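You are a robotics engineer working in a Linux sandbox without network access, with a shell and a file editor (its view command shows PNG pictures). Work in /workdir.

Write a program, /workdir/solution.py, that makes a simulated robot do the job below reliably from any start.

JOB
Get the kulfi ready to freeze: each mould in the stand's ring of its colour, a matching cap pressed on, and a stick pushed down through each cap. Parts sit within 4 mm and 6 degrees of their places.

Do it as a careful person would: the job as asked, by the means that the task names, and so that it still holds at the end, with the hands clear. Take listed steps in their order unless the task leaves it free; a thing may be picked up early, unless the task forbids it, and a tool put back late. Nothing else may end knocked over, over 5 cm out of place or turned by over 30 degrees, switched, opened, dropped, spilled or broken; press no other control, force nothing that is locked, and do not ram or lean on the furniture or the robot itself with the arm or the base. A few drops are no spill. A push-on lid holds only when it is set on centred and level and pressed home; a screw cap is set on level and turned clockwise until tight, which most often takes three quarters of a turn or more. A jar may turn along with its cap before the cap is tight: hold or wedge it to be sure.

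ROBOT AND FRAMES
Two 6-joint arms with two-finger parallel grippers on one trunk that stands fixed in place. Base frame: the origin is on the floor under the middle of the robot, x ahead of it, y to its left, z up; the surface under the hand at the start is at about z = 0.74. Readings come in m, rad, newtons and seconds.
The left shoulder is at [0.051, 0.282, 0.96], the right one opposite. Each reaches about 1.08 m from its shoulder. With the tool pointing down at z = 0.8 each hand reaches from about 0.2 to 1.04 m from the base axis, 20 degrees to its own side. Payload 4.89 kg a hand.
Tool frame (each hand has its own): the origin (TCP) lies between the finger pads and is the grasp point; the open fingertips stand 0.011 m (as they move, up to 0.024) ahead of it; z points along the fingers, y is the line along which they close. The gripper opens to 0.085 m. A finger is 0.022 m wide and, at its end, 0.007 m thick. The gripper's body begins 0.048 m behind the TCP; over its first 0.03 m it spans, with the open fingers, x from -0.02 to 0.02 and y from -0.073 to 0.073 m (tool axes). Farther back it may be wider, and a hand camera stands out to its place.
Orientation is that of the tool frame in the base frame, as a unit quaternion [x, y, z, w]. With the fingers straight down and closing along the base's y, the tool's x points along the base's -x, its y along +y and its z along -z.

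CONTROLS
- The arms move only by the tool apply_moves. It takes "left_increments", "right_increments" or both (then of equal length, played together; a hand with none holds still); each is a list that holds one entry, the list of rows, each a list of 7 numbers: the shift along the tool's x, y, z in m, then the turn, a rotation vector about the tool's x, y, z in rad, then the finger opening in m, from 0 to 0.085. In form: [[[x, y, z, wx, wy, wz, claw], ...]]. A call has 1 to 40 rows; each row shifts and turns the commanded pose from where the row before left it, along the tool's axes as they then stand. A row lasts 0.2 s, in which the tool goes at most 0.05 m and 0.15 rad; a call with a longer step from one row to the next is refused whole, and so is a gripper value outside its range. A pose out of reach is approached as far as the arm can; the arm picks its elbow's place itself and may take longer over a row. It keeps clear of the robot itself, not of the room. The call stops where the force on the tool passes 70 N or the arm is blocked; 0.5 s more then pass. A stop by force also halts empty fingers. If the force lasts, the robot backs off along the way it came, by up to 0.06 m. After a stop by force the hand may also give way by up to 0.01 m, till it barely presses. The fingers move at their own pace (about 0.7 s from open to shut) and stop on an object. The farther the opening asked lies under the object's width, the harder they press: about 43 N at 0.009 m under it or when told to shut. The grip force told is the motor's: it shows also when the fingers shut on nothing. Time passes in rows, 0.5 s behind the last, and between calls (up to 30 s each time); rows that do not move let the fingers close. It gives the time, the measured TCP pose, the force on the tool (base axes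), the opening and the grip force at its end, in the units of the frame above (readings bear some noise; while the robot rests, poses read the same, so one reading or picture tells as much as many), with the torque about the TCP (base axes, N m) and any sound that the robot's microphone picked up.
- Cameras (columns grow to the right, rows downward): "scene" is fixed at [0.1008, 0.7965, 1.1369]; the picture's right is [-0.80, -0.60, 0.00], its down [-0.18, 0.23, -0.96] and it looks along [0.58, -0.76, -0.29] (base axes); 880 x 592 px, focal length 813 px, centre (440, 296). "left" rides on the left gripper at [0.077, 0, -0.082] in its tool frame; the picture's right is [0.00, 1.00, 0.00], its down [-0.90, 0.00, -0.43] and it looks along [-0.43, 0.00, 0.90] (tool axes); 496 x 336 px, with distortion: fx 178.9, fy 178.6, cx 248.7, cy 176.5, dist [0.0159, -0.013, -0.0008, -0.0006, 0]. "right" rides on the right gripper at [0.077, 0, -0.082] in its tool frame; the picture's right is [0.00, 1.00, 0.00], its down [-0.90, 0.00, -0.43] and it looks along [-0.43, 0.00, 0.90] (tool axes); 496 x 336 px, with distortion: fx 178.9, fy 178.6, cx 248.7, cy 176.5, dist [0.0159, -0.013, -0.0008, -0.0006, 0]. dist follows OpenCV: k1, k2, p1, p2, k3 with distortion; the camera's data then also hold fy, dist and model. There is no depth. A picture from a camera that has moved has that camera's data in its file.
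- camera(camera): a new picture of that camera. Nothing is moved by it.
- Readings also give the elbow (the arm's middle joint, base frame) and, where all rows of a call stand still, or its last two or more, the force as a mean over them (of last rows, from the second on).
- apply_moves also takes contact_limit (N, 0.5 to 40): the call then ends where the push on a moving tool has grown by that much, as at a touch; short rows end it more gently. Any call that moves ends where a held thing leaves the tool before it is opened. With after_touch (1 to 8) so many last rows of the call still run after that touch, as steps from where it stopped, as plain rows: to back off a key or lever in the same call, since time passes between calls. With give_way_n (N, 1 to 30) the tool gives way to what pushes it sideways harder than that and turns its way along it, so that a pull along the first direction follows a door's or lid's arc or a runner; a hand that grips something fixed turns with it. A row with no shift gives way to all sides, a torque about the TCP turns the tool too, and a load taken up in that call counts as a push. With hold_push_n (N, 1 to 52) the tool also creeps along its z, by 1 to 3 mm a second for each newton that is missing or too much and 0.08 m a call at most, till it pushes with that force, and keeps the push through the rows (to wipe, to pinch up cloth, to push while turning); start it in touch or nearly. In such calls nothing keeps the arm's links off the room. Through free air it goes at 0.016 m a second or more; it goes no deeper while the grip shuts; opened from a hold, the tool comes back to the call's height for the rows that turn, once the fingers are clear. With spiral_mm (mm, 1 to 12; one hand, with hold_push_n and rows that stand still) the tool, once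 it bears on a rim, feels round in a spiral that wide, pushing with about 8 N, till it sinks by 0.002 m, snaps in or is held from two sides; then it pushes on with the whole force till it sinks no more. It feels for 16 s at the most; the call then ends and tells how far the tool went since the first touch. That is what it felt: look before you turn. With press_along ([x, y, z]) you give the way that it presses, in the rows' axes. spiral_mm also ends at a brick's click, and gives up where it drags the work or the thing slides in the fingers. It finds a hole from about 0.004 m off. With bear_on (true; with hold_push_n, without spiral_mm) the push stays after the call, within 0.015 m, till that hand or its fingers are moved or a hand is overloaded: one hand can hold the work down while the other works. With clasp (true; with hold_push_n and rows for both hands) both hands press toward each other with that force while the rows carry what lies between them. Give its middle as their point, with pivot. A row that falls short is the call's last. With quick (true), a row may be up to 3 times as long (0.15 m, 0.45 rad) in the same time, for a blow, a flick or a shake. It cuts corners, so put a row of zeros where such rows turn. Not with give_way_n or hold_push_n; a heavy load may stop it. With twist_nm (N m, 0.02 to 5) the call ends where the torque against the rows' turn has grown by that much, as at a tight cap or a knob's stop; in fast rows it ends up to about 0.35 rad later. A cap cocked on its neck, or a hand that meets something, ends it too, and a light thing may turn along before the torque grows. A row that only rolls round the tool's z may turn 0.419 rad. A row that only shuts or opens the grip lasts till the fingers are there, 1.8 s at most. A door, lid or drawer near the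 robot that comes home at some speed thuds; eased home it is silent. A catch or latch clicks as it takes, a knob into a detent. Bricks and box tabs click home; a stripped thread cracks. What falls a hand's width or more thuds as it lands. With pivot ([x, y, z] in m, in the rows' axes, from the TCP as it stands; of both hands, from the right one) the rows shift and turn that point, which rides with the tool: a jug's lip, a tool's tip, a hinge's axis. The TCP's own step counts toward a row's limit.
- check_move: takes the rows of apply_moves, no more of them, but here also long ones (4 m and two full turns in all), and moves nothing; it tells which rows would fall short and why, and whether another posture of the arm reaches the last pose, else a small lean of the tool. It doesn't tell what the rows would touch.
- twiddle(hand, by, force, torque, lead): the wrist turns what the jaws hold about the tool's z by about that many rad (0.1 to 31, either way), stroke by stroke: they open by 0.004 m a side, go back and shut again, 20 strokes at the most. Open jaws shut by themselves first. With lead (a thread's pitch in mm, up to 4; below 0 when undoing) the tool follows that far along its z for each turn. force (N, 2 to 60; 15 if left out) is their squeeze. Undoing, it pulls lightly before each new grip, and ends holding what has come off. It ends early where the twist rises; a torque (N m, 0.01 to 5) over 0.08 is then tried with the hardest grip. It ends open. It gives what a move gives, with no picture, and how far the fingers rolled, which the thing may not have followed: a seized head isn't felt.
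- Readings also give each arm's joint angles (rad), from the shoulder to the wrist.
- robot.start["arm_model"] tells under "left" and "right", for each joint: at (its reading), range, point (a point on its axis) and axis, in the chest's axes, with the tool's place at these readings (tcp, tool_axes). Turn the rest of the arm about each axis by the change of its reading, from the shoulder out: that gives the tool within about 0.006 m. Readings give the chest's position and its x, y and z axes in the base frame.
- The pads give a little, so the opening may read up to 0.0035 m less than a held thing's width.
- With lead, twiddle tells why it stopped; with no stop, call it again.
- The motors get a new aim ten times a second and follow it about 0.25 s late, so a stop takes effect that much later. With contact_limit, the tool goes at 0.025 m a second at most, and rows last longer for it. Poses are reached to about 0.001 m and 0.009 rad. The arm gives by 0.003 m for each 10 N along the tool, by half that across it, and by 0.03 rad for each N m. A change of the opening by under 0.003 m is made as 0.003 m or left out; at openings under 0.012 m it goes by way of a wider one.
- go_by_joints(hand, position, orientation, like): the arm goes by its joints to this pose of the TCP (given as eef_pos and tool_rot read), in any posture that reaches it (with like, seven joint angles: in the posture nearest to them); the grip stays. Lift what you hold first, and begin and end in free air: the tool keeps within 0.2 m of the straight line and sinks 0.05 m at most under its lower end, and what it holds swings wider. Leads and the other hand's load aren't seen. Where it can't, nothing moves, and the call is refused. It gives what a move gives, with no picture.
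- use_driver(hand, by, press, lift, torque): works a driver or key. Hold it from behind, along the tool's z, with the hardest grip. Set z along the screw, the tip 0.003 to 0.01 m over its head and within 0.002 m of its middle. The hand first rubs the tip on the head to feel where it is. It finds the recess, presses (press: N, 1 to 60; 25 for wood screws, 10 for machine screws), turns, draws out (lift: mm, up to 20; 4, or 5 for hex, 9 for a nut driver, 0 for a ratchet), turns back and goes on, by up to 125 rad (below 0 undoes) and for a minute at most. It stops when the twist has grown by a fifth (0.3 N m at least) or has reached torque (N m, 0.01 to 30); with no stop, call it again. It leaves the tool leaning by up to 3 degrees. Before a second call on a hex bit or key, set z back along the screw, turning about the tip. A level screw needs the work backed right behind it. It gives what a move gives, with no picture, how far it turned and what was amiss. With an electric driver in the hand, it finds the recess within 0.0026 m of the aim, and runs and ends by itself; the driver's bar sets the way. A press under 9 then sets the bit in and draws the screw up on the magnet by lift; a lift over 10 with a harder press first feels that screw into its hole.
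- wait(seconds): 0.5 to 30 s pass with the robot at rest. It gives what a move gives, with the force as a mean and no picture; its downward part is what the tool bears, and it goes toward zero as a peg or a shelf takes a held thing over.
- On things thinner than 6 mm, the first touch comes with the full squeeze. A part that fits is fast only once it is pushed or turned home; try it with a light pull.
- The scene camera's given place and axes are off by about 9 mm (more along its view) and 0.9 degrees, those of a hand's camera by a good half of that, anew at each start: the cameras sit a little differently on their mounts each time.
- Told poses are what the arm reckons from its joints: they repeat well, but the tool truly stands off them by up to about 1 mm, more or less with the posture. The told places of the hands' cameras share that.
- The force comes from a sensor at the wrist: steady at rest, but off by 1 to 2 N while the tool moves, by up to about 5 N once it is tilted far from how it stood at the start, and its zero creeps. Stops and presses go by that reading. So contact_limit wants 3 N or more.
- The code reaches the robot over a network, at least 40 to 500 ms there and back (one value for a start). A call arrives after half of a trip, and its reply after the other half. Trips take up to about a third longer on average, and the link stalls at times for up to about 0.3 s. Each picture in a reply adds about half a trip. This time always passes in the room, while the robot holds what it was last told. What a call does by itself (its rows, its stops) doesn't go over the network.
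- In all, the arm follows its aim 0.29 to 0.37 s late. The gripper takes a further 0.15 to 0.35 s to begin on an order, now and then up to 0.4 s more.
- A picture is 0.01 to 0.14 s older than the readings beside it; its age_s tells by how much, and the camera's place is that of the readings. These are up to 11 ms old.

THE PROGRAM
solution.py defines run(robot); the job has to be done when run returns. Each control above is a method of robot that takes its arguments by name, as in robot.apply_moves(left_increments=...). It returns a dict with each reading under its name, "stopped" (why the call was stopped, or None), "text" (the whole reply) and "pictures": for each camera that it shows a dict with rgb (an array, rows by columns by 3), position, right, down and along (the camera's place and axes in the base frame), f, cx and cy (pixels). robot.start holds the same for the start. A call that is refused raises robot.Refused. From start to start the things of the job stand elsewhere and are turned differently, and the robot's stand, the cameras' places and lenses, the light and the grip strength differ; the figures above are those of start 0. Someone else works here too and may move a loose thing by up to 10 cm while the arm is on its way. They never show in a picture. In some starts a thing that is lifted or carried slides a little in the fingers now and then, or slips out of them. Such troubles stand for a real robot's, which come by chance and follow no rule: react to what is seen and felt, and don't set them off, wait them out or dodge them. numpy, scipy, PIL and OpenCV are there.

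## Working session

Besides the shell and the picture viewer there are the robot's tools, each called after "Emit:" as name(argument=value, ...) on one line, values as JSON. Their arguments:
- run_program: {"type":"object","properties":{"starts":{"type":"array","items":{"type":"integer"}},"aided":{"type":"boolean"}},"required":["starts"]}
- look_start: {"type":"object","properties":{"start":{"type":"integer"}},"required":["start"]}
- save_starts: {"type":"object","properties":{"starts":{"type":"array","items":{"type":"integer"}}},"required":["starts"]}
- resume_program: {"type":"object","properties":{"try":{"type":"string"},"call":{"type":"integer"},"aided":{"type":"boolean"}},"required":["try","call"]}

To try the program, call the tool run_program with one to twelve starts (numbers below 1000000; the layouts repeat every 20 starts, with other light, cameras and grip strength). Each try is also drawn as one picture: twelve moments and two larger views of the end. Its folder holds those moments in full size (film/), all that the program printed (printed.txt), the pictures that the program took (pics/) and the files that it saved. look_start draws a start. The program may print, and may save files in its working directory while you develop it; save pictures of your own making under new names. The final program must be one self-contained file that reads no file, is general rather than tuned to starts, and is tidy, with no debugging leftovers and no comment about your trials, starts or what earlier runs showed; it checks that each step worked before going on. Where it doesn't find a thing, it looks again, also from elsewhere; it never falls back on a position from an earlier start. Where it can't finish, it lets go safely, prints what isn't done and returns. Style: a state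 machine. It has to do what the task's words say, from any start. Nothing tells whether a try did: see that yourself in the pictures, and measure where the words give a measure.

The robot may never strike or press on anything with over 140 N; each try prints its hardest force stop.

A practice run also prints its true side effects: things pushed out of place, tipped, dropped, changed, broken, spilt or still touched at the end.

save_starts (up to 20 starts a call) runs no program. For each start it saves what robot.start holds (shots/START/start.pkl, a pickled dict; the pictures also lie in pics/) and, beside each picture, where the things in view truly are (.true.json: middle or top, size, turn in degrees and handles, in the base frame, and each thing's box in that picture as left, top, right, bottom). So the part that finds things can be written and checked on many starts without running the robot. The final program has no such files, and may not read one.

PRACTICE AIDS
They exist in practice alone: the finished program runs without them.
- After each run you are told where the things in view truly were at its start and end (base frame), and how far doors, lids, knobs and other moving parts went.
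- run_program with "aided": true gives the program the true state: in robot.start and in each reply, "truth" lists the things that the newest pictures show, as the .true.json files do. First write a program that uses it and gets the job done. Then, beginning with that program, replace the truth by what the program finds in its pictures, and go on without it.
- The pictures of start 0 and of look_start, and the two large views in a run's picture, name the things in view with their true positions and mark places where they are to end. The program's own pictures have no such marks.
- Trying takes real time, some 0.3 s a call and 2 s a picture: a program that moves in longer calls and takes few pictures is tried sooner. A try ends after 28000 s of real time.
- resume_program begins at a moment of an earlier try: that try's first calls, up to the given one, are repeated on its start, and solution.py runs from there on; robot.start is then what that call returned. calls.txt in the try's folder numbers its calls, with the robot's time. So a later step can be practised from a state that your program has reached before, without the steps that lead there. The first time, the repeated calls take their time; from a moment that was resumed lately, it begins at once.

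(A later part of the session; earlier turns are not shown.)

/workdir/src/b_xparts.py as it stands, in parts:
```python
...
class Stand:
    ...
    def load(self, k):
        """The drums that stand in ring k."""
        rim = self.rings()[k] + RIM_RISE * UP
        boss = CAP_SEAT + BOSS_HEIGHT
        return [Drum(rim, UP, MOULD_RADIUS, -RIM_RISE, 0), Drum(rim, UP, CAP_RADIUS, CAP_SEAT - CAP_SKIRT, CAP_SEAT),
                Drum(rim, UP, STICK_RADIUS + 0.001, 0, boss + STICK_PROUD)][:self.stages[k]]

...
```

Emit:
run_program(starts=[212,213,214,215,216,217,218,219,220,221,222,223])

```text
start 212: the program ran to its end; ended at 1221 s after 562 calls; force stops 0; side effects: none; picture: runs/023_start212/film.png
truly, at the start (base frame, m): round kulfi stand middle [0.725, 0.187, 0.79], turned -91.0 degrees; green kulfi mould middle [0.692, 0.51, 0.795], turned -90.0 degrees; kulfi stick middle [0.845, -0.005, 0.81], turned -91.0 degrees; orange kulfi mould middle [0.777, 0.435, 0.795], turned -90.0 degrees; kulfi stick middle [0.844, -0.041, 0.81], turned -91.0 degrees; pink kulfi mould middle [0.692, 0.36, 0.795], turned -90.0 degrees; kulfi stick middle [0.844, -0.077, 0.81], turned -91.0 degrees; green kulfi mould middle [0.692, 0.435, 0.795], turned -90.0 degrees; kulfi stick middle [0.843, -0.113, 0.81], turned -91.0 degrees; orange kulfi mould middle [0.777, 0.36, 0.795], turned -90.0 degrees; kulfi stick middle [0.843, -0.149, 0.81], turned -91.0 degrees; pink kulfi mould middle [0.777, 0.51, 0.795], turned -90.0 degrees; kulfi stick middle [0.842, -0.185, 0.81], turned -91.0 degrees; green kulfi cap middle [0.624, -0.196, 0.755], turned 113.0 degrees; orange kulfi cap middle [0.796, -0.02, 0.758], turned 156.0 degrees; pink kulfi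 cap middle [0.664, -0.058, 0.758], turned 174.0 degrees
truly, at the end (base frame, m): round kulfi stand middle [0.721, 0.187, 0.79], turned -96.0 degrees; green kulfi mould middle [0.728, 0.249, 0.795], turned -136.0 degrees; kulfi stick middle [0.727, 0.25, 0.838], turned -32.0 degrees; orange kulfi mould middle [0.671, 0.223, 0.795], turned -9.0 degrees; kulfi stick middle [0.778, 0.212, 0.838], turned -47.0 degrees; pink kulfi mould middle [0.778, 0.212, 0.795], turned -108.0 degrees; kulfi stick middle [0.772, 0.152, 0.838], turned -19.0 degrees; green kulfi mould middle [0.714, 0.124, 0.795], turned 179.0 degrees; kulfi stick middle [0.67, 0.224, 0.838], turned -45.0 degrees; orange kulfi mould middle [0.772, 0.151, 0.795], turned -50.0 degrees; kulfi stick middle [0.664, 0.16, 0.838], turned -126.0 degrees; pink kulfi mould middle [0.664, 0.16, 0.795], turned -154.0 degrees; kulfi stick middle [0.714, 0.123, 0.838], turned -68.0 degrees; green kulfi cap middle [0.728, 0.249, 0.844], turned 116.0 degrees; orange kulfi cap middle [0.772, 0.151, 0.844], turned -152.0 degrees; pink kulfi cap middle [0.778, 0.212, 0.844], turned -175.0 degrees
Done: six moulds seated, capped and given sticks.

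start 213: the program ran to its end; ended at 1348 s after 567 calls; force stops 0; side effects: none; picture: runs/023_start213/film.png
truly, at the start (base frame, m): round kulfi stand middle [0.601, 0.155, 0.79], turned -97.0 degrees; green kulfi mould middle [0.592, 0.51, 0.795], turned -90.0 degrees; kulfi stick middle [0.739, -0.004, 0.81], turned -90.0 degrees; orange kulfi mould middle [0.677, 0.435, 0.795], turned -90.0 degrees; kulfi stick middle [0.739, -0.04, 0.81], turned -90.0 degrees; pink kulfi mould middle [0.592, 0.36, 0.795], turned -90.0 degrees; kulfi stick middle [0.739, -0.076, 0.81], turned -90.0 degrees; green kulfi mould middle [0.592, 0.435, 0.795], turned -90.0 degrees; kulfi stick middle [0.739, -0.112, 0.81], turned -90.0 degrees; orange kulfi mould middle [0.677, 0.36, 0.795], turned -90.0 degrees; kulfi stick middle [0.739, -0.148, 0.81], turned -90.0 degrees; pink kulfi mould middle [0.677, 0.51, 0.795], turned -90.0 degrees; kulfi stick middle [0.739, -0.184, 0.81], turned -90.0 degrees; green kulfi cap middle [0.563, -0.171, 0.758], turned 30.0 degrees; orange kulfi cap middle [0.641, -0.004, 0.758], turned 109.0 degrees; pink kulfi cap middle [0.531, -0.09, 0.757], turned -77.0 degrees
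truly, at the end (base frame, m): round kulfi stand middle [0.603, 0.154, 0.79], turned -105.0 degrees; green kulfi mould middle [0.588, 0.095, 0.795], turned -171.0 degrees; kulfi stick middle [0.542, 0.138, 0.838], turned -117.0 degrees; orange kulfi mould middle [0.558, 0.198, 0.795], turned -68.0 degrees; kulfi stick middle [0.557, 0.198, 0.838], turned -114.0 degrees; pink kulfi mould middle [0.542, 0.139, 0.795], turned -139.0 degrees; kulfi stick middle [0.618, 0.215, 0.838], turned -68.0 degrees; green kulfi mould middle [0.619, 0.215, 0.795], turned -44.0 degrees; kulfi stick middle [0.588, 0.095, 0.838], turned -130.0 degrees; orange kulfi mould middle [0.646, 0.11, 0.795], turned -60.0 degrees; kulfi stick middle [0.645, 0.11, 0.838], turned -130.0 degrees; pink kulfi mould middle [0.663, 0.17, 0.795], turned -146.0 degrees; kulfi stick middle [0.663, 0.169, 0.838], turned -65.0 degrees; green kulfi cap middle [0.588, 0.095, 0.844], turned 51.0 degrees; orange kulfi cap middle [0.646, 0.11, 0.844], turned 107.0 degrees; pink kulfi cap middle [0.663, 0.17, 0.844], turned -58.0 degrees
grasp: the fingers did not come down round the green cap as expected
push_stick: the stick missed the hole in the cap
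push_stick: the stick missed the hole in the cap
Done: six moulds seated, capped and given sticks.

start 214: the program ran to its end; ended at 3686 s after 1742 calls; force stops 0; side effects: none; picture: runs/023_start214/film.png
truly, at the start (base frame, m): round kulfi stand middle [0.614, 0.16, 0.79], turned -78.0 degrees; green kulfi mould middle [0.591, 0.517, 0.795], turned -89.0 degrees; kulfi stick middle [0.722, -0.007, 0.81], turned -78.0 degrees; orange kulfi mould middle [0.677, 0.444, 0.795], turned -89.0 degrees; kulfi stick middle [0.73, -0.043, 0.81], turned -78.0 degrees; pink kulfi mould middle [0.593, 0.367, 0.795], turned -89.0 degrees; kulfi stick middle [0.738, -0.078, 0.81], turned -78.0 degrees; green kulfi mould middle [0.592, 0.442, 0.795], turned -89.0 degrees; kulfi stick middle [0.745, -0.113, 0.81], turned -78.0 degrees; orange kulfi mould middle [0.678, 0.369, 0.795], turned -89.0 degrees; kulfi stick middle [0.753, -0.148, 0.81], turned -78.0 degrees; pink kulfi mould middle [0.676, 0.519, 0.795], turned -89.0 degrees; kulfi stick middle [0.761, -0.183, 0.81], turned -78.0 degrees; green kulfi cap middle [0.599, -0.206, 0.758], turned 102.0 degrees; orange kulfi cap middle [0.677, -0.032, 0.758], turned -160.0 degrees; pink kulfi cap middle [0.546, -0.139, 0.758], turned 16.0 degrees
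truly, at the end (base frame, m): round kulfi stand middle [0.623, 0.161, 0.79], turned -82.0 degrees; green kulfi mould middle [0.616, 0.222, 0.795], turned -168.0 degrees; kulfi stick middle [0.616, 0.222, 0.838], turned 143.0 degrees; orange kulfi mould middle [0.681, 0.137, 0.795], turned -91.0 degrees; kulfi stick middle [0.574, 0.123, 0.838], turned -42.0 degrees; pink kulfi mould middle [0.575, 0.123, 0.795], turned -76.0 degrees; kulfi stick middle [0.673, 0.199, 0.838], turned -112.0 degrees; green kulfi mould middle [0.631, 0.098, 0.795], turned -162.0 degrees; kulfi stick middle [0.68, 0.137, 0.838], turned -60.0 degrees; orange kulfi mould middle [0.565, 0.185, 0.795], turned 170.0 degrees; kulfi stick middle [0.565, 0.184, 0.838], turned -124.0 degrees; pink kulfi mould middle [0.674, 0.198, 0.795], turned -137.0 degrees; kulfi stick middle [0.63, 0.098, 0.838], turned -54.0 degrees; green kulfi cap middle [0.631, 0.098, 0.844], turned 103.0 degrees; orange kulfi cap middle [0.681, 0.137, 0.844], turned -100.0 degrees; pink kulfi cap middle [0.674, 0.198, 0.844], turned 31.0 degrees
examine: the orange cap does not stand where it was seen
push_stick: the stick did not go down through the cap
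push_stick: the stick did not go down through the cap
push_stick: the stick did not go down through the cap
push_stick: the stick missed the hole in the cap
push_stick: the stick missed the hole in the cap
push_stick: the stick did not go down through the cap
check: the stick is not seen in its ring
push_stick: the stick missed the hole in the cap
push_stick: the stick did not go down through the cap
push_stick: the stick did not go down through the cap
push_stick: the stick missed the hole in the cap
push_stick: the stick did not go down through the cap
set_down: a goal is out of the left hand's reach
set_down: a goal is out of the left hand's reach
check: the stick is not seen in its ring
push_stick: the stick missed the hole in the cap
nudge: the hand met something while it pushed the stick
nudge: the hand met something while it pushed the stick
grasp: the fingers did not close on the stick
nudge: the hand met something while it pushed the stick
grasp: the fingers did not close on the stick
grasp: a goal is out of the left hand's reach
Done: six moulds seated, capped and given sticks.

start 215: the program ran to its end; ended at 1098 s after 521 calls; force stops 0; side effects: none; picture: runs/023_start215/film.png
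truly, at the start (base frame, m): round kulfi stand middle [0.611, 0.179, 0.79], turned -107.0 degrees; green kulfi mould middle [0.592, 0.51, 0.795], turned -90.0 degrees; kulfi stick middle [0.751, 0.001, 0.81], turned -89.0 degrees; orange kulfi mould middle [0.677, 0.435, 0.795], turned -90.0 degrees; kulfi stick middle [0.751, -0.035, 0.81], turned -89.0 degrees; pink kulfi mould middle [0.592, 0.36, 0.795], turned -90.0 degrees; kulfi stick middle [0.752, -0.071, 0.81], turned -89.0 degrees; green kulfi mould middle [0.592, 0.435, 0.795], turned -90.0 degrees; kulfi stick middle [0.752, -0.107, 0.81], turned -89.0 degrees; orange kulfi mould middle [0.677, 0.36, 0.795], turned -90.0 degrees; kulfi stick middle [0.753, -0.143, 0.81], turned -89.0 degrees; pink kulfi mould middle [0.677, 0.51, 0.795], turned -90.0 degrees; kulfi stick middle [0.753, -0.179, 0.81], turned -89.0 degrees; green kulfi cap middle [0.565, -0.215, 0.756], turned 95.0 degrees; orange kulfi cap middle [0.695, 0.011, 0.758], turned 152.0 degrees; pink kulfi cap middle [0.554, -0.083, 0.758], turned -122.0 degrees
truly, at the end (base frame, m): round kulfi stand middle [0.612, 0.179, 0.79], turned -108.0 degrees; green kulfi mould middle [0.592, 0.12, 0.795], turned 171.0 degrees; kulfi stick middle [0.549, 0.167, 0.838], turned -116.0 degrees; orange kulfi mould middle [0.569, 0.224, 0.795], turned -24.0 degrees; kulfi stick middle [0.652, 0.133, 0.838], turned -121.0 degrees; pink kulfi mould middle [0.672, 0.192, 0.795], turned -76.0 degrees; kulfi stick middle [0.568, 0.225, 0.838], turned -109.0 degrees; green kulfi mould middle [0.63, 0.237, 0.795], turned -156.0 degrees; kulfi stick middle [0.671, 0.192, 0.838], turned -128.0 degrees; orange kulfi mould middle [0.652, 0.133, 0.795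], turned -51.0 degrees; kulfi stick middle [0.63, 0.238, 0.838], turned -62.0 degrees; pink kulfi mould middle [0.55, 0.167, 0.795], turned -157.0 degrees; kulfi stick middle [0.591, 0.12, 0.838], turned -123.0 degrees; green kulfi cap middle [0.63, 0.237, 0.844], turned 88.0 degrees; orange kulfi cap middle [0.652, 0.133, 0.844], turned 112.0 degrees; pink kulfi cap middle [0.55, 0.167, 0.844], turned -63.0 degrees
Done: six moulds seated, capped and given sticks.

start 216: the program ran to its end; ended at 1141 s after 555 calls; force stops 0; side effects: none; picture: runs/023_start216/film.png
truly, at the start (base frame, m): round kulfi stand middle [0.729, 0.1, 0.79], turned -89.0 degrees; green kulfi mould middle [0.701, 0.41, 0.795], turned -89.0 degrees; kulfi stick middle [0.84, -0.1, 0.81], turned -90.0 degrees; orange kulfi mould middle [0.787, 0.336, 0.795], turned -89.0 degrees; kulfi stick middle [0.84, -0.136, 0.81], turned -90.0 degrees; pink kulfi mould middle [0.703, 0.26, 0.795], turned -89.0 degrees; kulfi stick middle [0.84, -0.172, 0.81], turned -90.0 degrees; green kulfi mould middle [0.702, 0.335, 0.795], turned -89.0 degrees; kulfi stick middle [0.84, -0.208, 0.81], turned -90.0 degrees; orange kulfi mould middle [0.788, 0.261, 0.795], turned -89.0 degrees; kulfi stick middle [0.84, -0.244, 0.81], turned -90.0 degrees; pink kulfi mould middle [0.786, 0.411, 0.795], turned -89.0 degrees; kulfi stick middle [0.84, -0.28, 0.81], turned -90.0 degrees; green kulfi cap middle [0.677, -0.268, 0.758], turned 90.0 degrees; orange kulfi cap middle [0.749, -0.06, 0.756], turned -173.0 degrees; pink kulfi cap middle [0.677, -0.19, 0.758], turned 90.0 degrees
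truly, at the end (base frame, m): round kulfi stand middle [0.734, 0.1, 0.79], turned -95.0 degrees; green kulfi mould middle [0.729, 0.038, 0.795], turned -64.0 degrees; kulfi stick middle [0.789, 0.126, 0.838], turned -63.0 degrees; orange kulfi mould middle [0.783, 0.065, 0.795], turned -134.0 degrees; kulfi stick middle [0.739, 0.16, 0.838], turned -70.0 degrees; pink kulfi mould middle [0.677, 0.074, 0.795], turned -127.0 degrees; kulfi stick middle [0.728, 0.037, 0.838], turned -133.0 degrees; green kulfi mould middle [0.739, 0.16, 0.795], turned -94.0 degrees; kulfi stick middle [0.782, 0.065, 0.838], turned -56.0 degrees; orange kulfi mould middle [0.682, 0.135, 0.795], turned -80.0 degrees; kulfi stick middle [0.681, 0.135, 0.838], turned -136.0 degrees; pink kulfi mould middle [0.789, 0.127, 0.795], turned -160.0 degrees; kulfi stick middle [0.677, 0.074, 0.838], turned -121.0 degrees; green kulfi cap middle [0.729, 0.038, 0.844], turned 13.0 degrees; orange kulfi cap middle [0.783, 0.065, 0.844], turned 101.0 degrees; pink kulfi cap middle [0.789, 0.127, 0.844], turned 113.0 degrees
push_stick: the stick missed the hole in the cap
Done: six moulds seated, capped and given sticks.

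start 217: the program ran to its end; ended at 1108 s after 561 calls; force stops 0; side effects: none; picture: runs/023_start217/film.png
truly, at the start (base frame, m): round kulfi stand middle [0.654, 0.219, 0.79], turned -99.0 degrees; green kulfi mould middle [0.642, 0.56, 0.795], turned -90.0 degrees; kulfi stick middle [0.797, 0.05, 0.81], turned -87.0 degrees; orange kulfi mould middle [0.727, 0.485, 0.795], turned -90.0 degrees; kulfi stick middle [0.798, 0.014, 0.81], turned -87.0 degrees; pink kulfi mould middle [0.642, 0.41, 0.795], turned -90.0 degrees; kulfi stick middle [0.8, -0.022, 0.81], turned -87.0 degrees; green kulfi mould middle [0.642, 0.485, 0.795], turned -90.0 degrees; kulfi stick middle [0.802, -0.058, 0.81], turned -87.0 degrees; orange kulfi mould middle [0.727, 0.41, 0.795], turned -90.0 degrees; kulfi stick middle [0.804, -0.094, 0.81], turned -87.0 degrees; pink kulfi mould middle [0.727, 0.56, 0.795], turned -90.0 degrees; kulfi stick middle [0.806, -0.13, 0.81], turned -87.0 degrees; green kulfi cap middle [0.641, -0.172, 0.757], turned 77.0 degrees; orange kulfi cap middle [0.739, 0.059, 0.758], turned -80.0 degrees; pink kulfi cap middle [0.625, -0.041, 0.758], turned -165.0 degrees
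truly, at the end (base frame, m): round kulfi stand middle [0.653, 0.216, 0.79], turned -104.0 degrees; green kulfi mould middle [0.666, 0.277, 0.795], turned -136.0 degrees; kulfi stick middle [0.697, 0.174, 0.838], turned -41.0 degrees; orange kulfi mould middle [0.696, 0.174, 0.795], turned -71.0 degrees; kulfi stick middle [0.592, 0.201, 0.838], turned -36.0 degrees; pink kulfi mould middle [0.592, 0.2, 0.795], turned -147.0 degrees; kulfi stick middle [0.607, 0.261, 0.838], turned -28.0 degrees; green kulfi mould middle [0.636, 0.157, 0.795], turned 159.0 degrees; kulfi stick middle [0.713, 0.235, 0.838], turned -56.0 degrees; orange kulfi mould middle [0.607, 0.26, 0.795], turned -55.0 degrees; kulfi stick middle [0.667, 0.277, 0.838], turned -36.0 degrees; pink kulfi mould middle [0.712, 0.235, 0.795], turned -166.0 degrees; kulfi stick middle [0.636, 0.157, 0.838], turned -75.0 degrees; green kulfi cap middle [0.636, 0.157, 0.844], turned -37.0 degrees; orange kulfi cap middle [0.696, 0.174, 0.844], turned -132.0 degrees; pink kulfi cap middle [0.712, 0.235, 0.844], turned -138.0 degrees
grasp: the part slipped out of the left hand
Done: six moulds seated, capped and given sticks.

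start 218: the program ran to its end; ended at 1150 s after 559 calls; force stops 0; side effects: none; picture: runs/023_start218/film.png
truly, at the start (base frame, m): round kulfi stand middle [0.598, 0.186, 0.79], turned -104.0 degrees; green kulfi mould middle [0.591, 0.51, 0.795], turned -89.0 degrees; kulfi stick middle [0.74, 0.0, 0.81], turned -90.0 degrees; orange kulfi mould middle [0.677, 0.436, 0.795], turned -89.0 degrees; kulfi stick middle [0.74, -0.036, 0.81], turned -90.0 degrees; pink kulfi mould middle [0.593, 0.36, 0.795], turned -89.0 degrees; kulfi stick middle [0.74, -0.072, 0.81], turned -90.0 degrees; green kulfi mould middle [0.592, 0.435, 0.795], turned -89.0 degrees; kulfi stick middle [0.74, -0.108, 0.81], turned -90.0 degrees; orange kulfi mould middle [0.678, 0.361, 0.795], turned -89.0 degrees; kulfi stick middle [0.74, -0.144, 0.81], turned -90.0 degrees; pink kulfi mould middle [0.676, 0.511, 0.795], turned -89.0 degrees; kulfi stick middle [0.74, -0.18, 0.81], turned -90.0 degrees; green kulfi cap middle [0.581, -0.214, 0.757], turned -140.0 degrees; orange kulfi cap middle [0.655, 0.007, 0.758], turned -85.0 degrees; pink kulfi cap middle [0.577, -0.09, 0.758], turned 90.0 degrees
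truly, at the end (base frame, m): round kulfi stand middle [0.595, 0.186, 0.79], turned -108.0 degrees; green kulfi mould middle [0.613, 0.244, 0.795], turned -165.0 degrees; kulfi stick middle [0.653, 0.199, 0.839], turned -75.0 degrees; orange kulfi mould middle [0.552, 0.231, 0.795], turned -146.0 degrees; kulfi stick middle [0.533, 0.173, 0.838], turned -128.0 degrees; pink kulfi mould middle [0.533, 0.173, 0.795], turned -133.0 degrees; kulfi stick middle [0.552, 0.231, 0.838], turned -64.0 degrees; green kulfi mould middle [0.575, 0.126, 0.795], turned -110.0 degrees; kulfi stick middle [0.635, 0.139, 0.838], turned -130.0 degrees; orange kulfi mould middle [0.636, 0.139, 0.795], turned -52.0 degrees; kulfi stick middle [0.614, 0.244, 0.838], turned -63.0 degrees; pink kulfi mould middle [0.654, 0.199, 0.795], turned -165.0 degrees; kulfi stick middle [0.575, 0.126, 0.838], turned -108.0 degrees; green kulfi cap middle [0.613, 0.244, 0.844], turned -131.0 degrees; orange kulfi cap middle [0.636, 0.139, 0.844], turned -107.0 degrees; pink kulfi cap middle [0.533, 0.173, 0.844], turned 138.0 degrees
examine: the green cap does not stand where it was seen
push_stick: the stick missed the hole in the cap
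Done: six moulds seated, capped and given sticks.

start 219: the program ran to its end; ended at 1253 s after 566 calls; force stops 0; side effects: none; picture: runs/023_start219/film.png
truly, at the start (base frame, m): round kulfi stand middle [0.685, 0.186, 0.79], turned -94.0 degrees; green kulfi mould middle [0.642, 0.51, 0.795], turned -90.0 degrees; kulfi stick middle [0.79, 0.0, 0.81], turned -90.0 degrees; orange kulfi mould middle [0.727, 0.435, 0.795], turned -90.0 degrees; kulfi stick middle [0.79, -0.036, 0.81], turned -90.0 degrees; pink kulfi mould middle [0.642, 0.36, 0.795], turned -90.0 degrees; kulfi stick middle [0.79, -0.072, 0.81], turned -90.0 degrees; green kulfi mould middle [0.642, 0.435, 0.795], turned -90.0 degrees; kulfi stick middle [0.79, -0.108, 0.81], turned -90.0 degrees; orange kulfi mould middle [0.727, 0.36, 0.795], turned -90.0 degrees; kulfi stick middle [0.79, -0.144, 0.81], turned -90.0 degrees; pink kulfi mould middle [0.727, 0.51, 0.795], turned -90.0 degrees; kulfi stick middle [0.79, -0.18, 0.81], turned -90.0 degrees; green kulfi cap middle [0.62, -0.199, 0.758], turned 120.0 degrees; orange kulfi cap middle [0.655, 0.05, 0.754], turned -90.0 degrees; pink kulfi cap middle [0.6, -0.127, 0.758], turned 91.0 degrees
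truly, at the end (base frame, m): round kulfi stand middle [0.691, 0.186, 0.79], turned -100.0 degrees; green kulfi mould middle [0.702, 0.247, 0.795], turned 179.0 degrees; kulfi stick middle [0.737, 0.147, 0.838], turned -22.0 degrees; orange kulfi mould middle [0.738, 0.147, 0.795], turned -3.0 degrees; kulfi stick middle [0.748, 0.208, 0.838], turned -45.0 degrees; pink kulfi mould middle [0.748, 0.207, 0.795], turned -62.0 degrees; kulfi stick middle [0.702, 0.247, 0.838], turned -42.0 degrees; green kulfi mould middle [0.68, 0.125, 0.795], turned -125.0 degrees; kulfi stick middle [0.643, 0.228, 0.838], turned -28.0 degrees; orange kulfi mould middle [0.643, 0.227, 0.795], turned -51.0 degrees; kulfi stick middle [0.68, 0.126, 0.838], turned -63.0 degrees; pink kulfi mould middle [0.631, 0.164, 0.795], turned -159.0 degrees; kulfi stick middle [0.632, 0.165, 0.838], turned -62.0 degrees; green kulfi cap middle [0.68, 0.125, 0.844], turned 37.0 degrees; orange kulfi cap middle [0.738, 0.147, 0.844], turned -107.0 degrees; pink kulfi cap middle [0.748, 0.207, 0.844], turned 120.0 degrees
Done: six moulds seated, capped and given sticks.

start 220: the program ran to its end; ended at 1495 s after 655 calls; force stops 0; side effects: none; picture: runs/023_start220/film.png
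truly, at the start (base frame, m): round kulfi stand middle [0.58, 0.134, 0.79], turned -89.0 degrees; green kulfi mould middle [0.542, 0.46, 0.795], turned -90.0 degrees; kulfi stick middle [0.69, -0.05, 0.81], turned -90.0 degrees; orange kulfi mould middle [0.627, 0.385, 0.795], turned -90.0 degrees; kulfi stick middle [0.69, -0.086, 0.81], turned -90.0 degrees; pink kulfi mould middle [0.542, 0.31, 0.795], turned -90.0 degrees; kulfi stick middle [0.69, -0.122, 0.81], turned -90.0 degrees; green kulfi mould middle [0.542, 0.385, 0.795], turned -90.0 degrees; kulfi stick middle [0.69, -0.158, 0.81], turned -90.0 degrees; orange kulfi mould middle [0.627, 0.31, 0.795], turned -90.0 degrees; kulfi stick middle [0.69, -0.194, 0.81], turned -90.0 degrees; pink kulfi mould middle [0.627, 0.46, 0.795], turned -90.0 degrees; kulfi stick middle [0.69, -0.23, 0.81], turned -90.0 degrees; green kulfi cap middle [0.514, -0.248, 0.758], turned 156.0 degrees; orange kulfi cap middle [0.589, -0.01, 0.756], turned 72.0 degrees; pink kulfi cap middle [0.527, -0.14, 0.758], turned 90.0 degrees
truly, at the end (base frame, m): round kulfi stand middle [0.581, 0.134, 0.79], turned -88.0 degrees; green kulfi mould middle [0.579, 0.196, 0.795], turned -103.0 degrees; kulfi stick middle [0.579, 0.196, 0.838], turned -116.0 degrees; orange kulfi mould middle [0.635, 0.104, 0.795], turned 4.0 degrees; kulfi stick middle [0.527, 0.101, 0.839], turned -115.0 degrees; pink kulfi mould middle [0.633, 0.167, 0.795], turned -55.0 degrees; kulfi stick middle [0.581, 0.071, 0.838], turned -117.0 degrees; green kulfi mould middle [0.581, 0.072, 0.795], turned -89.0 degrees; kulfi stick middle [0.633, 0.167, 0.838], turned -59.0 degrees; orange kulfi mould middle [0.527, 0.165, 0.795], turned -72.0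 degrees; kulfi stick middle [0.526, 0.165, 0.838], turned -118.0 degrees; pink kulfi mould middle [0.527, 0.101, 0.795], turned -135.0 degrees; kulfi stick middle [0.634, 0.103, 0.838], turned -50.0 degrees; green kulfi cap middle [0.579, 0.196, 0.844], turned 178.0 degrees; orange kulfi cap middle [0.635, 0.104, 0.844], turned 24.0 degrees; pink kulfi cap middle [0.633, 0.167, 0.844], turned 108.0 degrees
grasp: the part slipped out of the left hand
carry: the part slipped out of the right hand
check: the green cap is not seen in its ring
grasp: the part slipped out of the right hand
Done: six moulds seated, capped and given sticks.

start 221: the program ran to its end; ended at 1169 s after 553 calls; force stops 0; side effects: none; picture: runs/023_start221/film.png
truly, at the start (base frame, m): round kulfi stand middle [0.58, 0.239, 0.79], turned -90.0 degrees; green kulfi mould middle [0.542, 0.56, 0.795], turned -90.0 degrees; kulfi stick middle [0.69, 0.05, 0.81], turned -90.0 degrees; orange kulfi mould middle [0.627, 0.485, 0.795], turned -90.0 degrees; kulfi stick middle [0.69, 0.014, 0.81], turned -90.0 degrees; pink kulfi mould middle [0.542, 0.41, 0.795], turned -90.0 degrees; kulfi stick middle [0.69, -0.022, 0.81], turned -90.0 degrees; green kulfi mould middle [0.542, 0.485, 0.795], turned -90.0 degrees; kulfi stick middle [0.69, -0.058, 0.81], turned -90.0 degrees; orange kulfi mould middle [0.627, 0.41, 0.795], turned -90.0 degrees; kulfi stick middle [0.69, -0.094, 0.81], turned -90.0 degrees; pink kulfi mould middle [0.627, 0.56, 0.795], turned -90.0 degrees; kulfi stick middle [0.69, -0.13, 0.81], turned -90.0 degrees; green kulfi cap middle [0.48, -0.15, 0.755], turned 116.0 degrees; orange kulfi cap middle [0.643, 0.092, 0.755], turned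 -72.0 degrees; pink kulfi cap middle [0.497, -0.025, 0.758], turned 161.0 degrees
truly, at the end (base frame, m): round kulfi stand middle [0.581, 0.239, 0.79], turned -89.0 degrees; green kulfi mould middle [0.579, 0.3, 0.795], turned -178.0 degrees; kulfi stick middle [0.632, 0.269, 0.838], turned -77.0 degrees; orange kulfi mould middle [0.526, 0.268, 0.795], turned -83.0 degrees; kulfi stick middle [0.58, 0.175, 0.838], turned -121.0 degrees; pink kulfi mould middle [0.633, 0.27, 0.795], turned -103.0 degrees; kulfi stick middle [0.525, 0.206, 0.838], turned -114.0 degrees; green kulfi mould middle [0.58, 0.176, 0.795], turned -168.0 degrees; kulfi stick middle [0.525, 0.268, 0.838], turned -109.0 degrees; orange kulfi mould middle [0.634, 0.207, 0.795], turned -50.0 degrees; kulfi stick middle [0.634, 0.206, 0.838], turned -129.0 degrees; pink kulfi mould middle [0.526, 0.207, 0.795], turned -145.0 degrees; kulfi stick middle [0.579, 0.3, 0.838], turned -60.0 degrees; green kulfi cap middle [0.579, 0.3, 0.844], turned 128.0 degrees; orange kulfi cap middle [0.634, 0.207, 0.844], turned -120.0 degrees; pink kulfi cap middle [0.526, 0.207, 0.844], turned -117.0 degrees
examine: the orange cap does not stand where it was seen
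Done: six moulds seated, capped and given sticks.

start 222: the program ran to its end; ended at 1152 s after 572 calls; force stops 0; side effects: none; picture: runs/023_start222/film.png
truly, at the start (base frame, m): round kulfi stand middle [0.634, 0.217, 0.79], turned -86.0 degrees; green kulfi mould middle [0.588, 0.566, 0.795], turned -87.0 degrees; kulfi stick middle [0.74, 0.042, 0.81], turned -86.0 degrees; orange kulfi mould middle [0.677, 0.496, 0.795], turned -87.0 degrees; kulfi stick middle [0.743, 0.006, 0.81], turned -86.0 degrees; pink kulfi mould middle [0.596, 0.416, 0.795], turned -87.0 degrees; kulfi stick middle [0.745, -0.029, 0.81], turned -86.0 degrees; green kulfi mould middle [0.592, 0.491, 0.795], turned -87.0 degrees; kulfi stick middle [0.748, -0.065, 0.81], turned -86.0 degrees; orange kulfi mould middle [0.681, 0.421, 0.795], turned -87.0 degrees; kulfi stick middle [0.75, -0.101, 0.81], turned -86.0 degrees; pink kulfi mould middle [0.673, 0.571, 0.795], turned -87.0 degrees; kulfi stick middle [0.753, -0.137, 0.81], turned -86.0 degrees; green kulfi cap middle [0.589, -0.137, 0.758], turned 94.0 degrees; orange kulfi cap middle [0.669, 0.021, 0.758], turned 139.0 degrees; pink kulfi cap middle [0.584, -0.059, 0.758], turned 94.0 degrees
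truly, at the end (base frame, m): round kulfi stand middle [0.633, 0.216, 0.79], turned -92.0 degrees; green kulfi mould middle [0.635, 0.279, 0.795], turned -169.0 degrees; kulfi stick middle [0.686, 0.184, 0.838], turned -78.0 degrees; orange kulfi mould middle [0.686, 0.184, 0.795], turned -89.0 degrees; kulfi stick middle [0.689, 0.245, 0.838], turned -25.0 degrees; pink kulfi mould middle [0.578, 0.188, 0.795], turned -89.0 degrees; kulfi stick middle [0.635, 0.28, 0.838], turned -23.0 degrees; green kulfi mould middle [0.631, 0.153, 0.795], turned 175.0 degrees; kulfi stick middle [0.578, 0.188, 0.838], turned -29.0 degrees; orange kulfi mould middle [0.58, 0.249, 0.795], turned -36.0 degrees; kulfi stick middle [0.631, 0.154, 0.838], turned -44.0 degrees; pink kulfi mould middle [0.688, 0.245, 0.795], turned -154.0 degrees; kulfi stick middle [0.58, 0.249, 0.838], turned -66.0 degrees; green kulfi cap middle [0.631, 0.153, 0.844], turned 18.0 degrees; orange kulfi cap middle [0.58, 0.249, 0.844], turned -135.0 degrees; pink kulfi cap middle [0.578, 0.188, 0.844], turned -161.0 degrees
grasp: the part slipped out of the left hand
Done: six moulds seated, capped and given sticks.

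start 223: the program ran to its end; ended at 1372 s after 664 calls; force stops 0; side effects: none; picture: runs/023_start223/film.png
truly, at the start (base frame, m): round kulfi stand middle [0.544, 0.154, 0.79], turned -92.0 degrees; green kulfi mould middle [0.542, 0.51, 0.795], turned -90.0 degrees; kulfi stick middle [0.69, 0.0, 0.81], turned -90.0 degrees; orange kulfi mould middle [0.627, 0.435, 0.795], turned -90.0 degrees; kulfi stick middle [0.69, -0.036, 0.81], turned -90.0 degrees; pink kulfi mould middle [0.542, 0.36, 0.795], turned -90.0 degrees; kulfi stick middle [0.69, -0.072, 0.81], turned -90.0 degrees; green kulfi mould middle [0.542, 0.435, 0.795], turned -90.0 degrees; kulfi stick middle [0.69, -0.108, 0.81], turned -90.0 degrees; orange kulfi mould middle [0.627, 0.36, 0.795], turned -90.0 degrees; kulfi stick middle [0.69, -0.144, 0.81], turned -90.0 degrees; pink kulfi mould middle [0.627, 0.51, 0.795], turned -90.0 degrees; kulfi stick middle [0.69, -0.18, 0.81], turned -90.0 degrees; green kulfi cap middle [0.491, -0.204, 0.755], turned 113.0 degrees; orange kulfi cap middle [0.607, -0.012, 0.758], turned 90.0 degrees; pink kulfi cap middle [0.514, -0.086, 0.758], turned -147.0 degrees
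truly, at the end (base frame, m): round kulfi stand middle [0.545, 0.155, 0.79], turned -92.0 degrees; green kulfi mould middle [0.547, 0.218, 0.795], turned -167.0 degrees; kulfi stick middle [0.543, 0.095, 0.838], turned -60.0 degrees; orange kulfi mould middle [0.598, 0.123, 0.795], turned 120.0 degrees; kulfi stick middle [0.491, 0.188, 0.838], turned -82.0 degrees; pink kulfi mould middle [0.491, 0.125, 0.795], turned -102.0 degrees; kulfi stick middle [0.599, 0.124, 0.838], turned -36.0 degrees; green kulfi mould middle [0.543, 0.095, 0.795], turned 174.0 degrees; kulfi stick middle [0.492, 0.125, 0.838], turned -39.0 degrees; orange kulfi mould middle [0.491, 0.188, 0.795], turned 177.0 degrees; kulfi stick middle [0.546, 0.218, 0.838], turned -26.0 degrees; pink kulfi mould middle [0.599, 0.186, 0.795], turned -154.0 degrees; kulfi stick middle [0.599, 0.186, 0.838], turned -55.0 degrees; green kulfi cap middle [0.547, 0.218, 0.844], turned -172.0 degrees; orange kulfi cap middle [0.491, 0.188, 0.844], turned 92.0 degrees; pink kulfi cap middle [0.599, 0.186, 0.844], turned -138.0 degrees
carry: the held orange mould is not to be seen
carry: the part slipped out of the right hand
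check: the green cap is not seen in its ring
examine: the green cap does not stand where it was seen
push_stick: the stick missed the hole in the cap
push_stick: the stick missed the hole in the cap
Done: six moulds seated, capped and given sticks.
```

View /workdir/runs/023_start214/film.png

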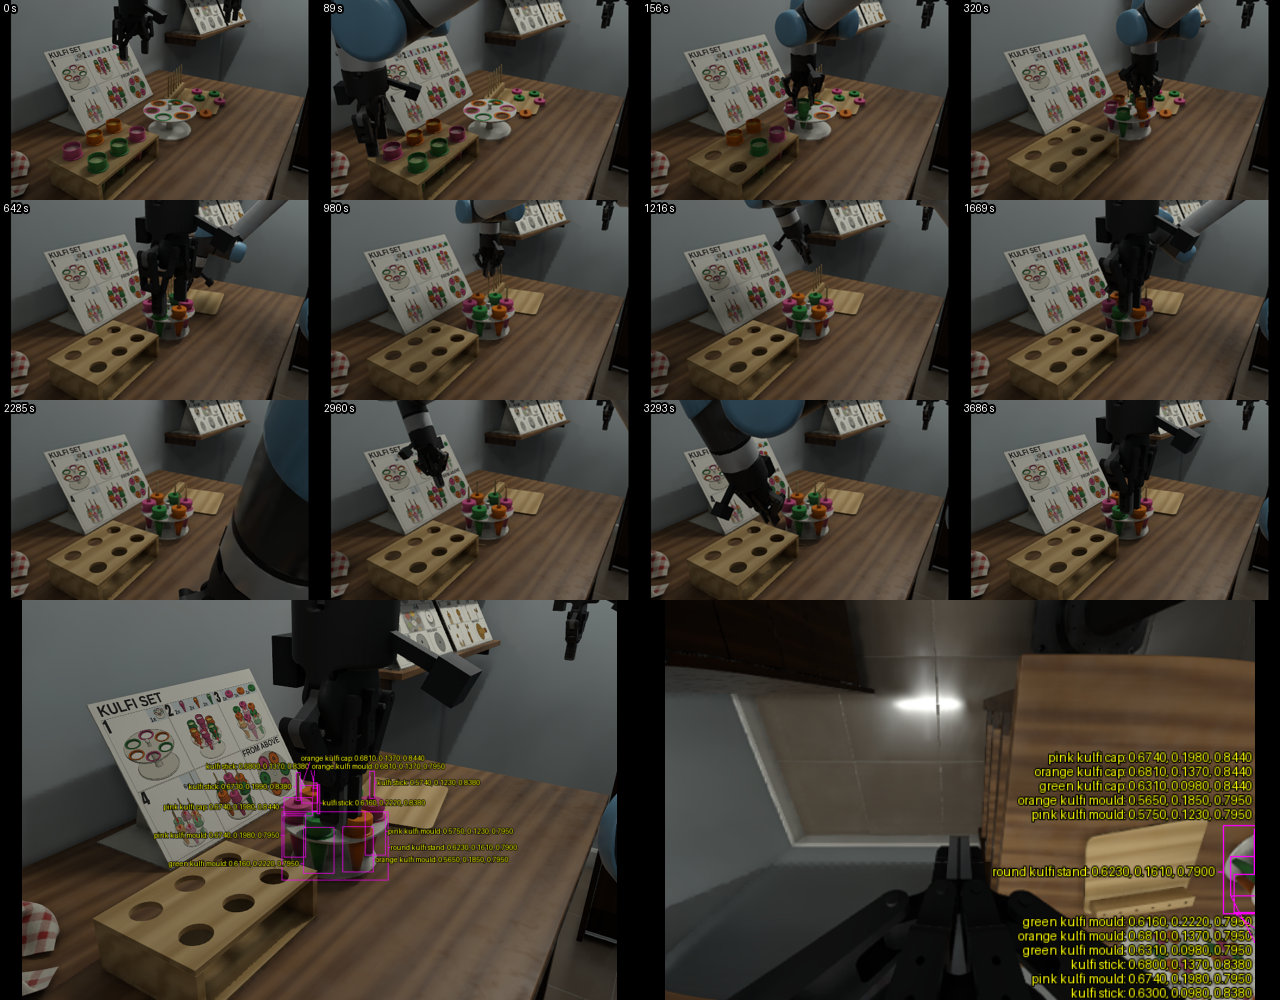

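```bash
cd /workdir; cp solution.py solution_v7_final.py; cp -r src src_v7; cat runs/023_start214/printed.txt | head -40; ls runs/023_start214/pics | wc -l; sed -n 470,700p runs/023_start214/calls.txt | awk '{printf "%s:%s:%s ", $1,$2,substr($4,1,1)}' | fold -w 220
```

```text
examine: the orange cap does not stand where it was seen
push_stick: the stick did not go down through the cap
push_stick: the stick did not go down through the cap
push_stick: the stick did not go down through the cap
push_stick: the stick missed the hole in the cap
push_stick: the stick missed the hole in the cap
push_stick: the stick did not go down through the cap
check: the stick is not seen in its ring
push_stick: the stick missed the hole in the cap
push_stick: the stick did not go down through the cap
push_stick: the stick did not go down through the cap
push_stick: the stick missed the hole in the cap
push_stick: the stick did not go down through the cap
set_down: a goal is out of the left hand's reach
set_down: a goal is out of the left hand's reach
check: the stick is not seen in its ring
push_stick: the stick missed the hole in the cap
nudge: the hand met something while it pushed the stick
nudge: the hand met something while it pushed the stick
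grasp: the fingers did not close on the stick
nudge: the hand met something while it pushed the stick
grasp: the fingers did not close on the stick
grasp: a goal is out of the left hand's reach
Done: six moulds seated, capped and given sticks.
1160
470:901.3:a 471:903.7:a 472:904.8:a 473:906.7:a 474:908.2:a 475:908.2:c 476:909.8:a 477:912.2:a 478:913.6:a 479:915.6:a 480:917.3:a 481:919.8:a 482:921.5:a 483:922.5:a 484:925.0:a 485:926.7:a 486:929.0:a 487:930.1:a 488:
932.0:a 489:933.5:a 490:933.5:c 491:935.1:a 492:937.6:a 493:938.8:a 494:940.4:a 495:942.1:a 496:944.5:a 497:946.2:a 498:947.2:a 499:948.5:a 500:948.6:c 501:950.1:a 502:952.6:a 503:953.9:a 504:960.4:a 505:961.9:a 506:963.
4:a 507:965.4:a 508:965.5:c 509:969.0:a 510:969.1:c 511:972.4:a 512:972.4:c 513:975.9:a 514:980.4:a 515:983.2:a 516:985.3:a 517:988.6:a 518:991.5:a 519:991.5:c 520:993.5:a 521:997.9:a 522:999.2:a 523:1001.2:a 524:1002.9:
a 525:1005.6:a 526:1008.1:a 527:1010.0:a 528:1010.0:c 529:1012.1:a 530:1016.6:a 531:1017.9:a 532:1020.4:a 533:1021.6:a 534:1023.9:a 535:1026.2:a 536:1026.3:c 537:1028.8:a 538:1033.3:a 539:1034.6:a 540:1039.0:a 541:1040.1
:a 542:1041.6:a 543:1043.1:a 544:1045.1:a 545:1046.2:a 546:1046.3:c 547:1049.2:a 548:1049.2:c 549:1052.3:a 550:1053.4:a 551:1053.4:c 552:1055.3:a 553:1055.4:c 554:1057.7:a 555:1057.7:c 556:1059.7:a 557:1059.8:c 558:1061.
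7:a 559:1065.3:a 560:1065.4:c 561:1067.3:a 562:1067.3:c 563:1069.4:a 564:1069.6:c 565:1071.5:a 566:1071.5:c 567:1077.8:a 568:1077.8:c 569:1079.7:a 570:1079.8:c 571:1081.7:a 572:1081.8:c 573:1083.5:a 574:1083.6:c 575:1087
.3:a 576:1089.3:a 577:1089.4:c 578:1091.5:a 579:1091.6:c 580:1093.7:a 581:1093.8:c 582:1095.7:a 583:1095.7:c 584:1128.6:a 585:1132.1:a 586:1132.1:c 587:1135.1:a 588:1135.2:c 589:1138.1:a 590:1138.1:c 591:1141.0:a 592:114
1.1:c 593:1144.8:a 594:1144.9:c 595:1146.8:a 596:1146.9:c 597:1158.4:a 598:1158.4:c 599:1161.3:a 600:1161.4:c 601:1164.3:a 602:1164.3:c 603:1167.3:a 604:1167.3:c 605:1171.0:a 606:1171.1:c 607:1173.0:a 608:1173.1:c 609:11
85.0:a 610:1189.0:a 611:1189.2:c 612:1192.1:a 613:1192.2:c 614:1195.1:a 615:1195.2:c 616:1198.1:a 617:1198.2:c 618:1201.9:a 619:1201.9:c 620:1203.8:a 621:1203.9:c 622:1216.2:a 623:1216.2:c 624:1219.1:a 625:1219.2:c 626:1
222.1:a 627:1223.2:a 628:1223.2:c 629:1226.1:a 630:1226.3:c 631:1230.0:a 632:1230.1:c 633:1232.0:a 634:1232.0:c 635:1243.4:a 636:1243.4:c 637:1246.3:a 638:1246.4:c 639:1249.3:a 640:1249.3:c 641:1252.2:a 642:1252.3:c 643:
1256.0:a 644:1256.1:c 645:1258.0:a 646:1258.0:c 647:1270.0:a 648:1270.0:c 649:1273.3:a 650:1273.4:c 651:1277.5:a 652:1282.0:a 653:1284.9:a 654:1286.5:a 655:1289.8:a 656:1293.3:a 657:1294.3:a 658:1294.4:c 659:1296.5:a 660
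:1301.0:a 661:1302.3:a 662:1304.3:a 663:1305.9:a 664:1308.0:a 665:1310.0:a 666:1312.3:a 667:1313.4:a 668:1313.4:c 669:1316.0:a 670:1320.5:a 671:1321.7:a 672:1325.8:a 673:1327.0:a 674:1329.5:a 675:1330.5:a 676:1333.0:a 67
7:1333.1:c 678:1335.8:a 679:1340.3:a 680:1341.5:a 681:1345.2:a 682:1346.4:a 683:1348.8:a 684:1351.1:a 685:1351.2:c 686:1353.8:a 687:1358.2:a 688:1359.5:a 689:1361.2:a 690:1362.8:a 691:1364.6:a 692:1366.7:a 693:1368.8:a 6
94:1369.8:a 695:1369.9:c 696:1372.3:a 697:1376.8:a 698:1378.1:a 699:1382.0:a 700:1383.2:a 
```

```bash
cd /workdir; tail -n 30 runs/023_start214/calls.txt | tr '\n' ';'; echo; ls runs/023_start214/film; ls runs/023_start214/pics | sort -n | tail -n 6; for f in $(ls runs/023_start214/pics/*.json | sed 's/.*pics\///' | sort -n | tail -n 8); do echo $f $(python3 -c "import json;print(json.load(open('runs/023_start214/pics/$f'))['position'])"); done
```

```text
1713 3634.7 s apply_moves;1714 3636.2 s apply_moves;1715 3637.2 s apply_moves;1716 3643.3 s apply_moves;1717 3647.0 s apply_moves;1718 3648.0 s apply_moves;1719 3652.3 s apply_moves;1720 3652.4 s camera;1721 3653.9 s apply_moves;1722 3658.6 s apply_moves;1723 3659.9 s apply_moves;1724 3666.2 s apply_moves;1725 3667.7 s apply_moves;1726 3669.6 s apply_moves;1727 3672.8 s apply_moves;1728 3672.9 s camera;1729 3674.2 s apply_moves;1730 3674.2 s camera;1731 3675.6 s apply_moves;1732 3676.7 s apply_moves;1733 3676.8 s camera;1734 3678.1 s apply_moves;1735 3678.2 s camera;1736 3679.6 s apply_moves;1737 3679.6 s camera;1738 3681.0 s apply_moves;1739 3681.1 s camera;1740 3682.4 s apply_moves;1741 3682.5 s camera;1742 3686.2 s apply_moves;
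00_0s.png
01_89s.png
02_156s.png
03_320s.png
04_642s.png
05_980s.png
06_1216s.png
07_1669s.png
08_2285s.png
09_2960s.png
10_3293s.png
11_3686s.png
1814_left.json
1814_left.png
1816_left.json
1816_left.png
1818_left.json
1818_left.png
1797_left.json [0.5182, 0.3802, 1.0395]
1805_left.json [0.5237, 0.2157, 0.9935]
1807_left.json [0.5818, 0.1911, 0.9937]
1810_left.json [0.5237, 0.2167, 0.9941]
1812_left.json [0.4742, 0.1794, 0.994]
1814_left.json [0.4816, 0.1177, 0.9941]
1816_left.json [0.5394, 0.0936, 0.994]
1818_left.json [0.5896, 0.1314, 0.994]
```

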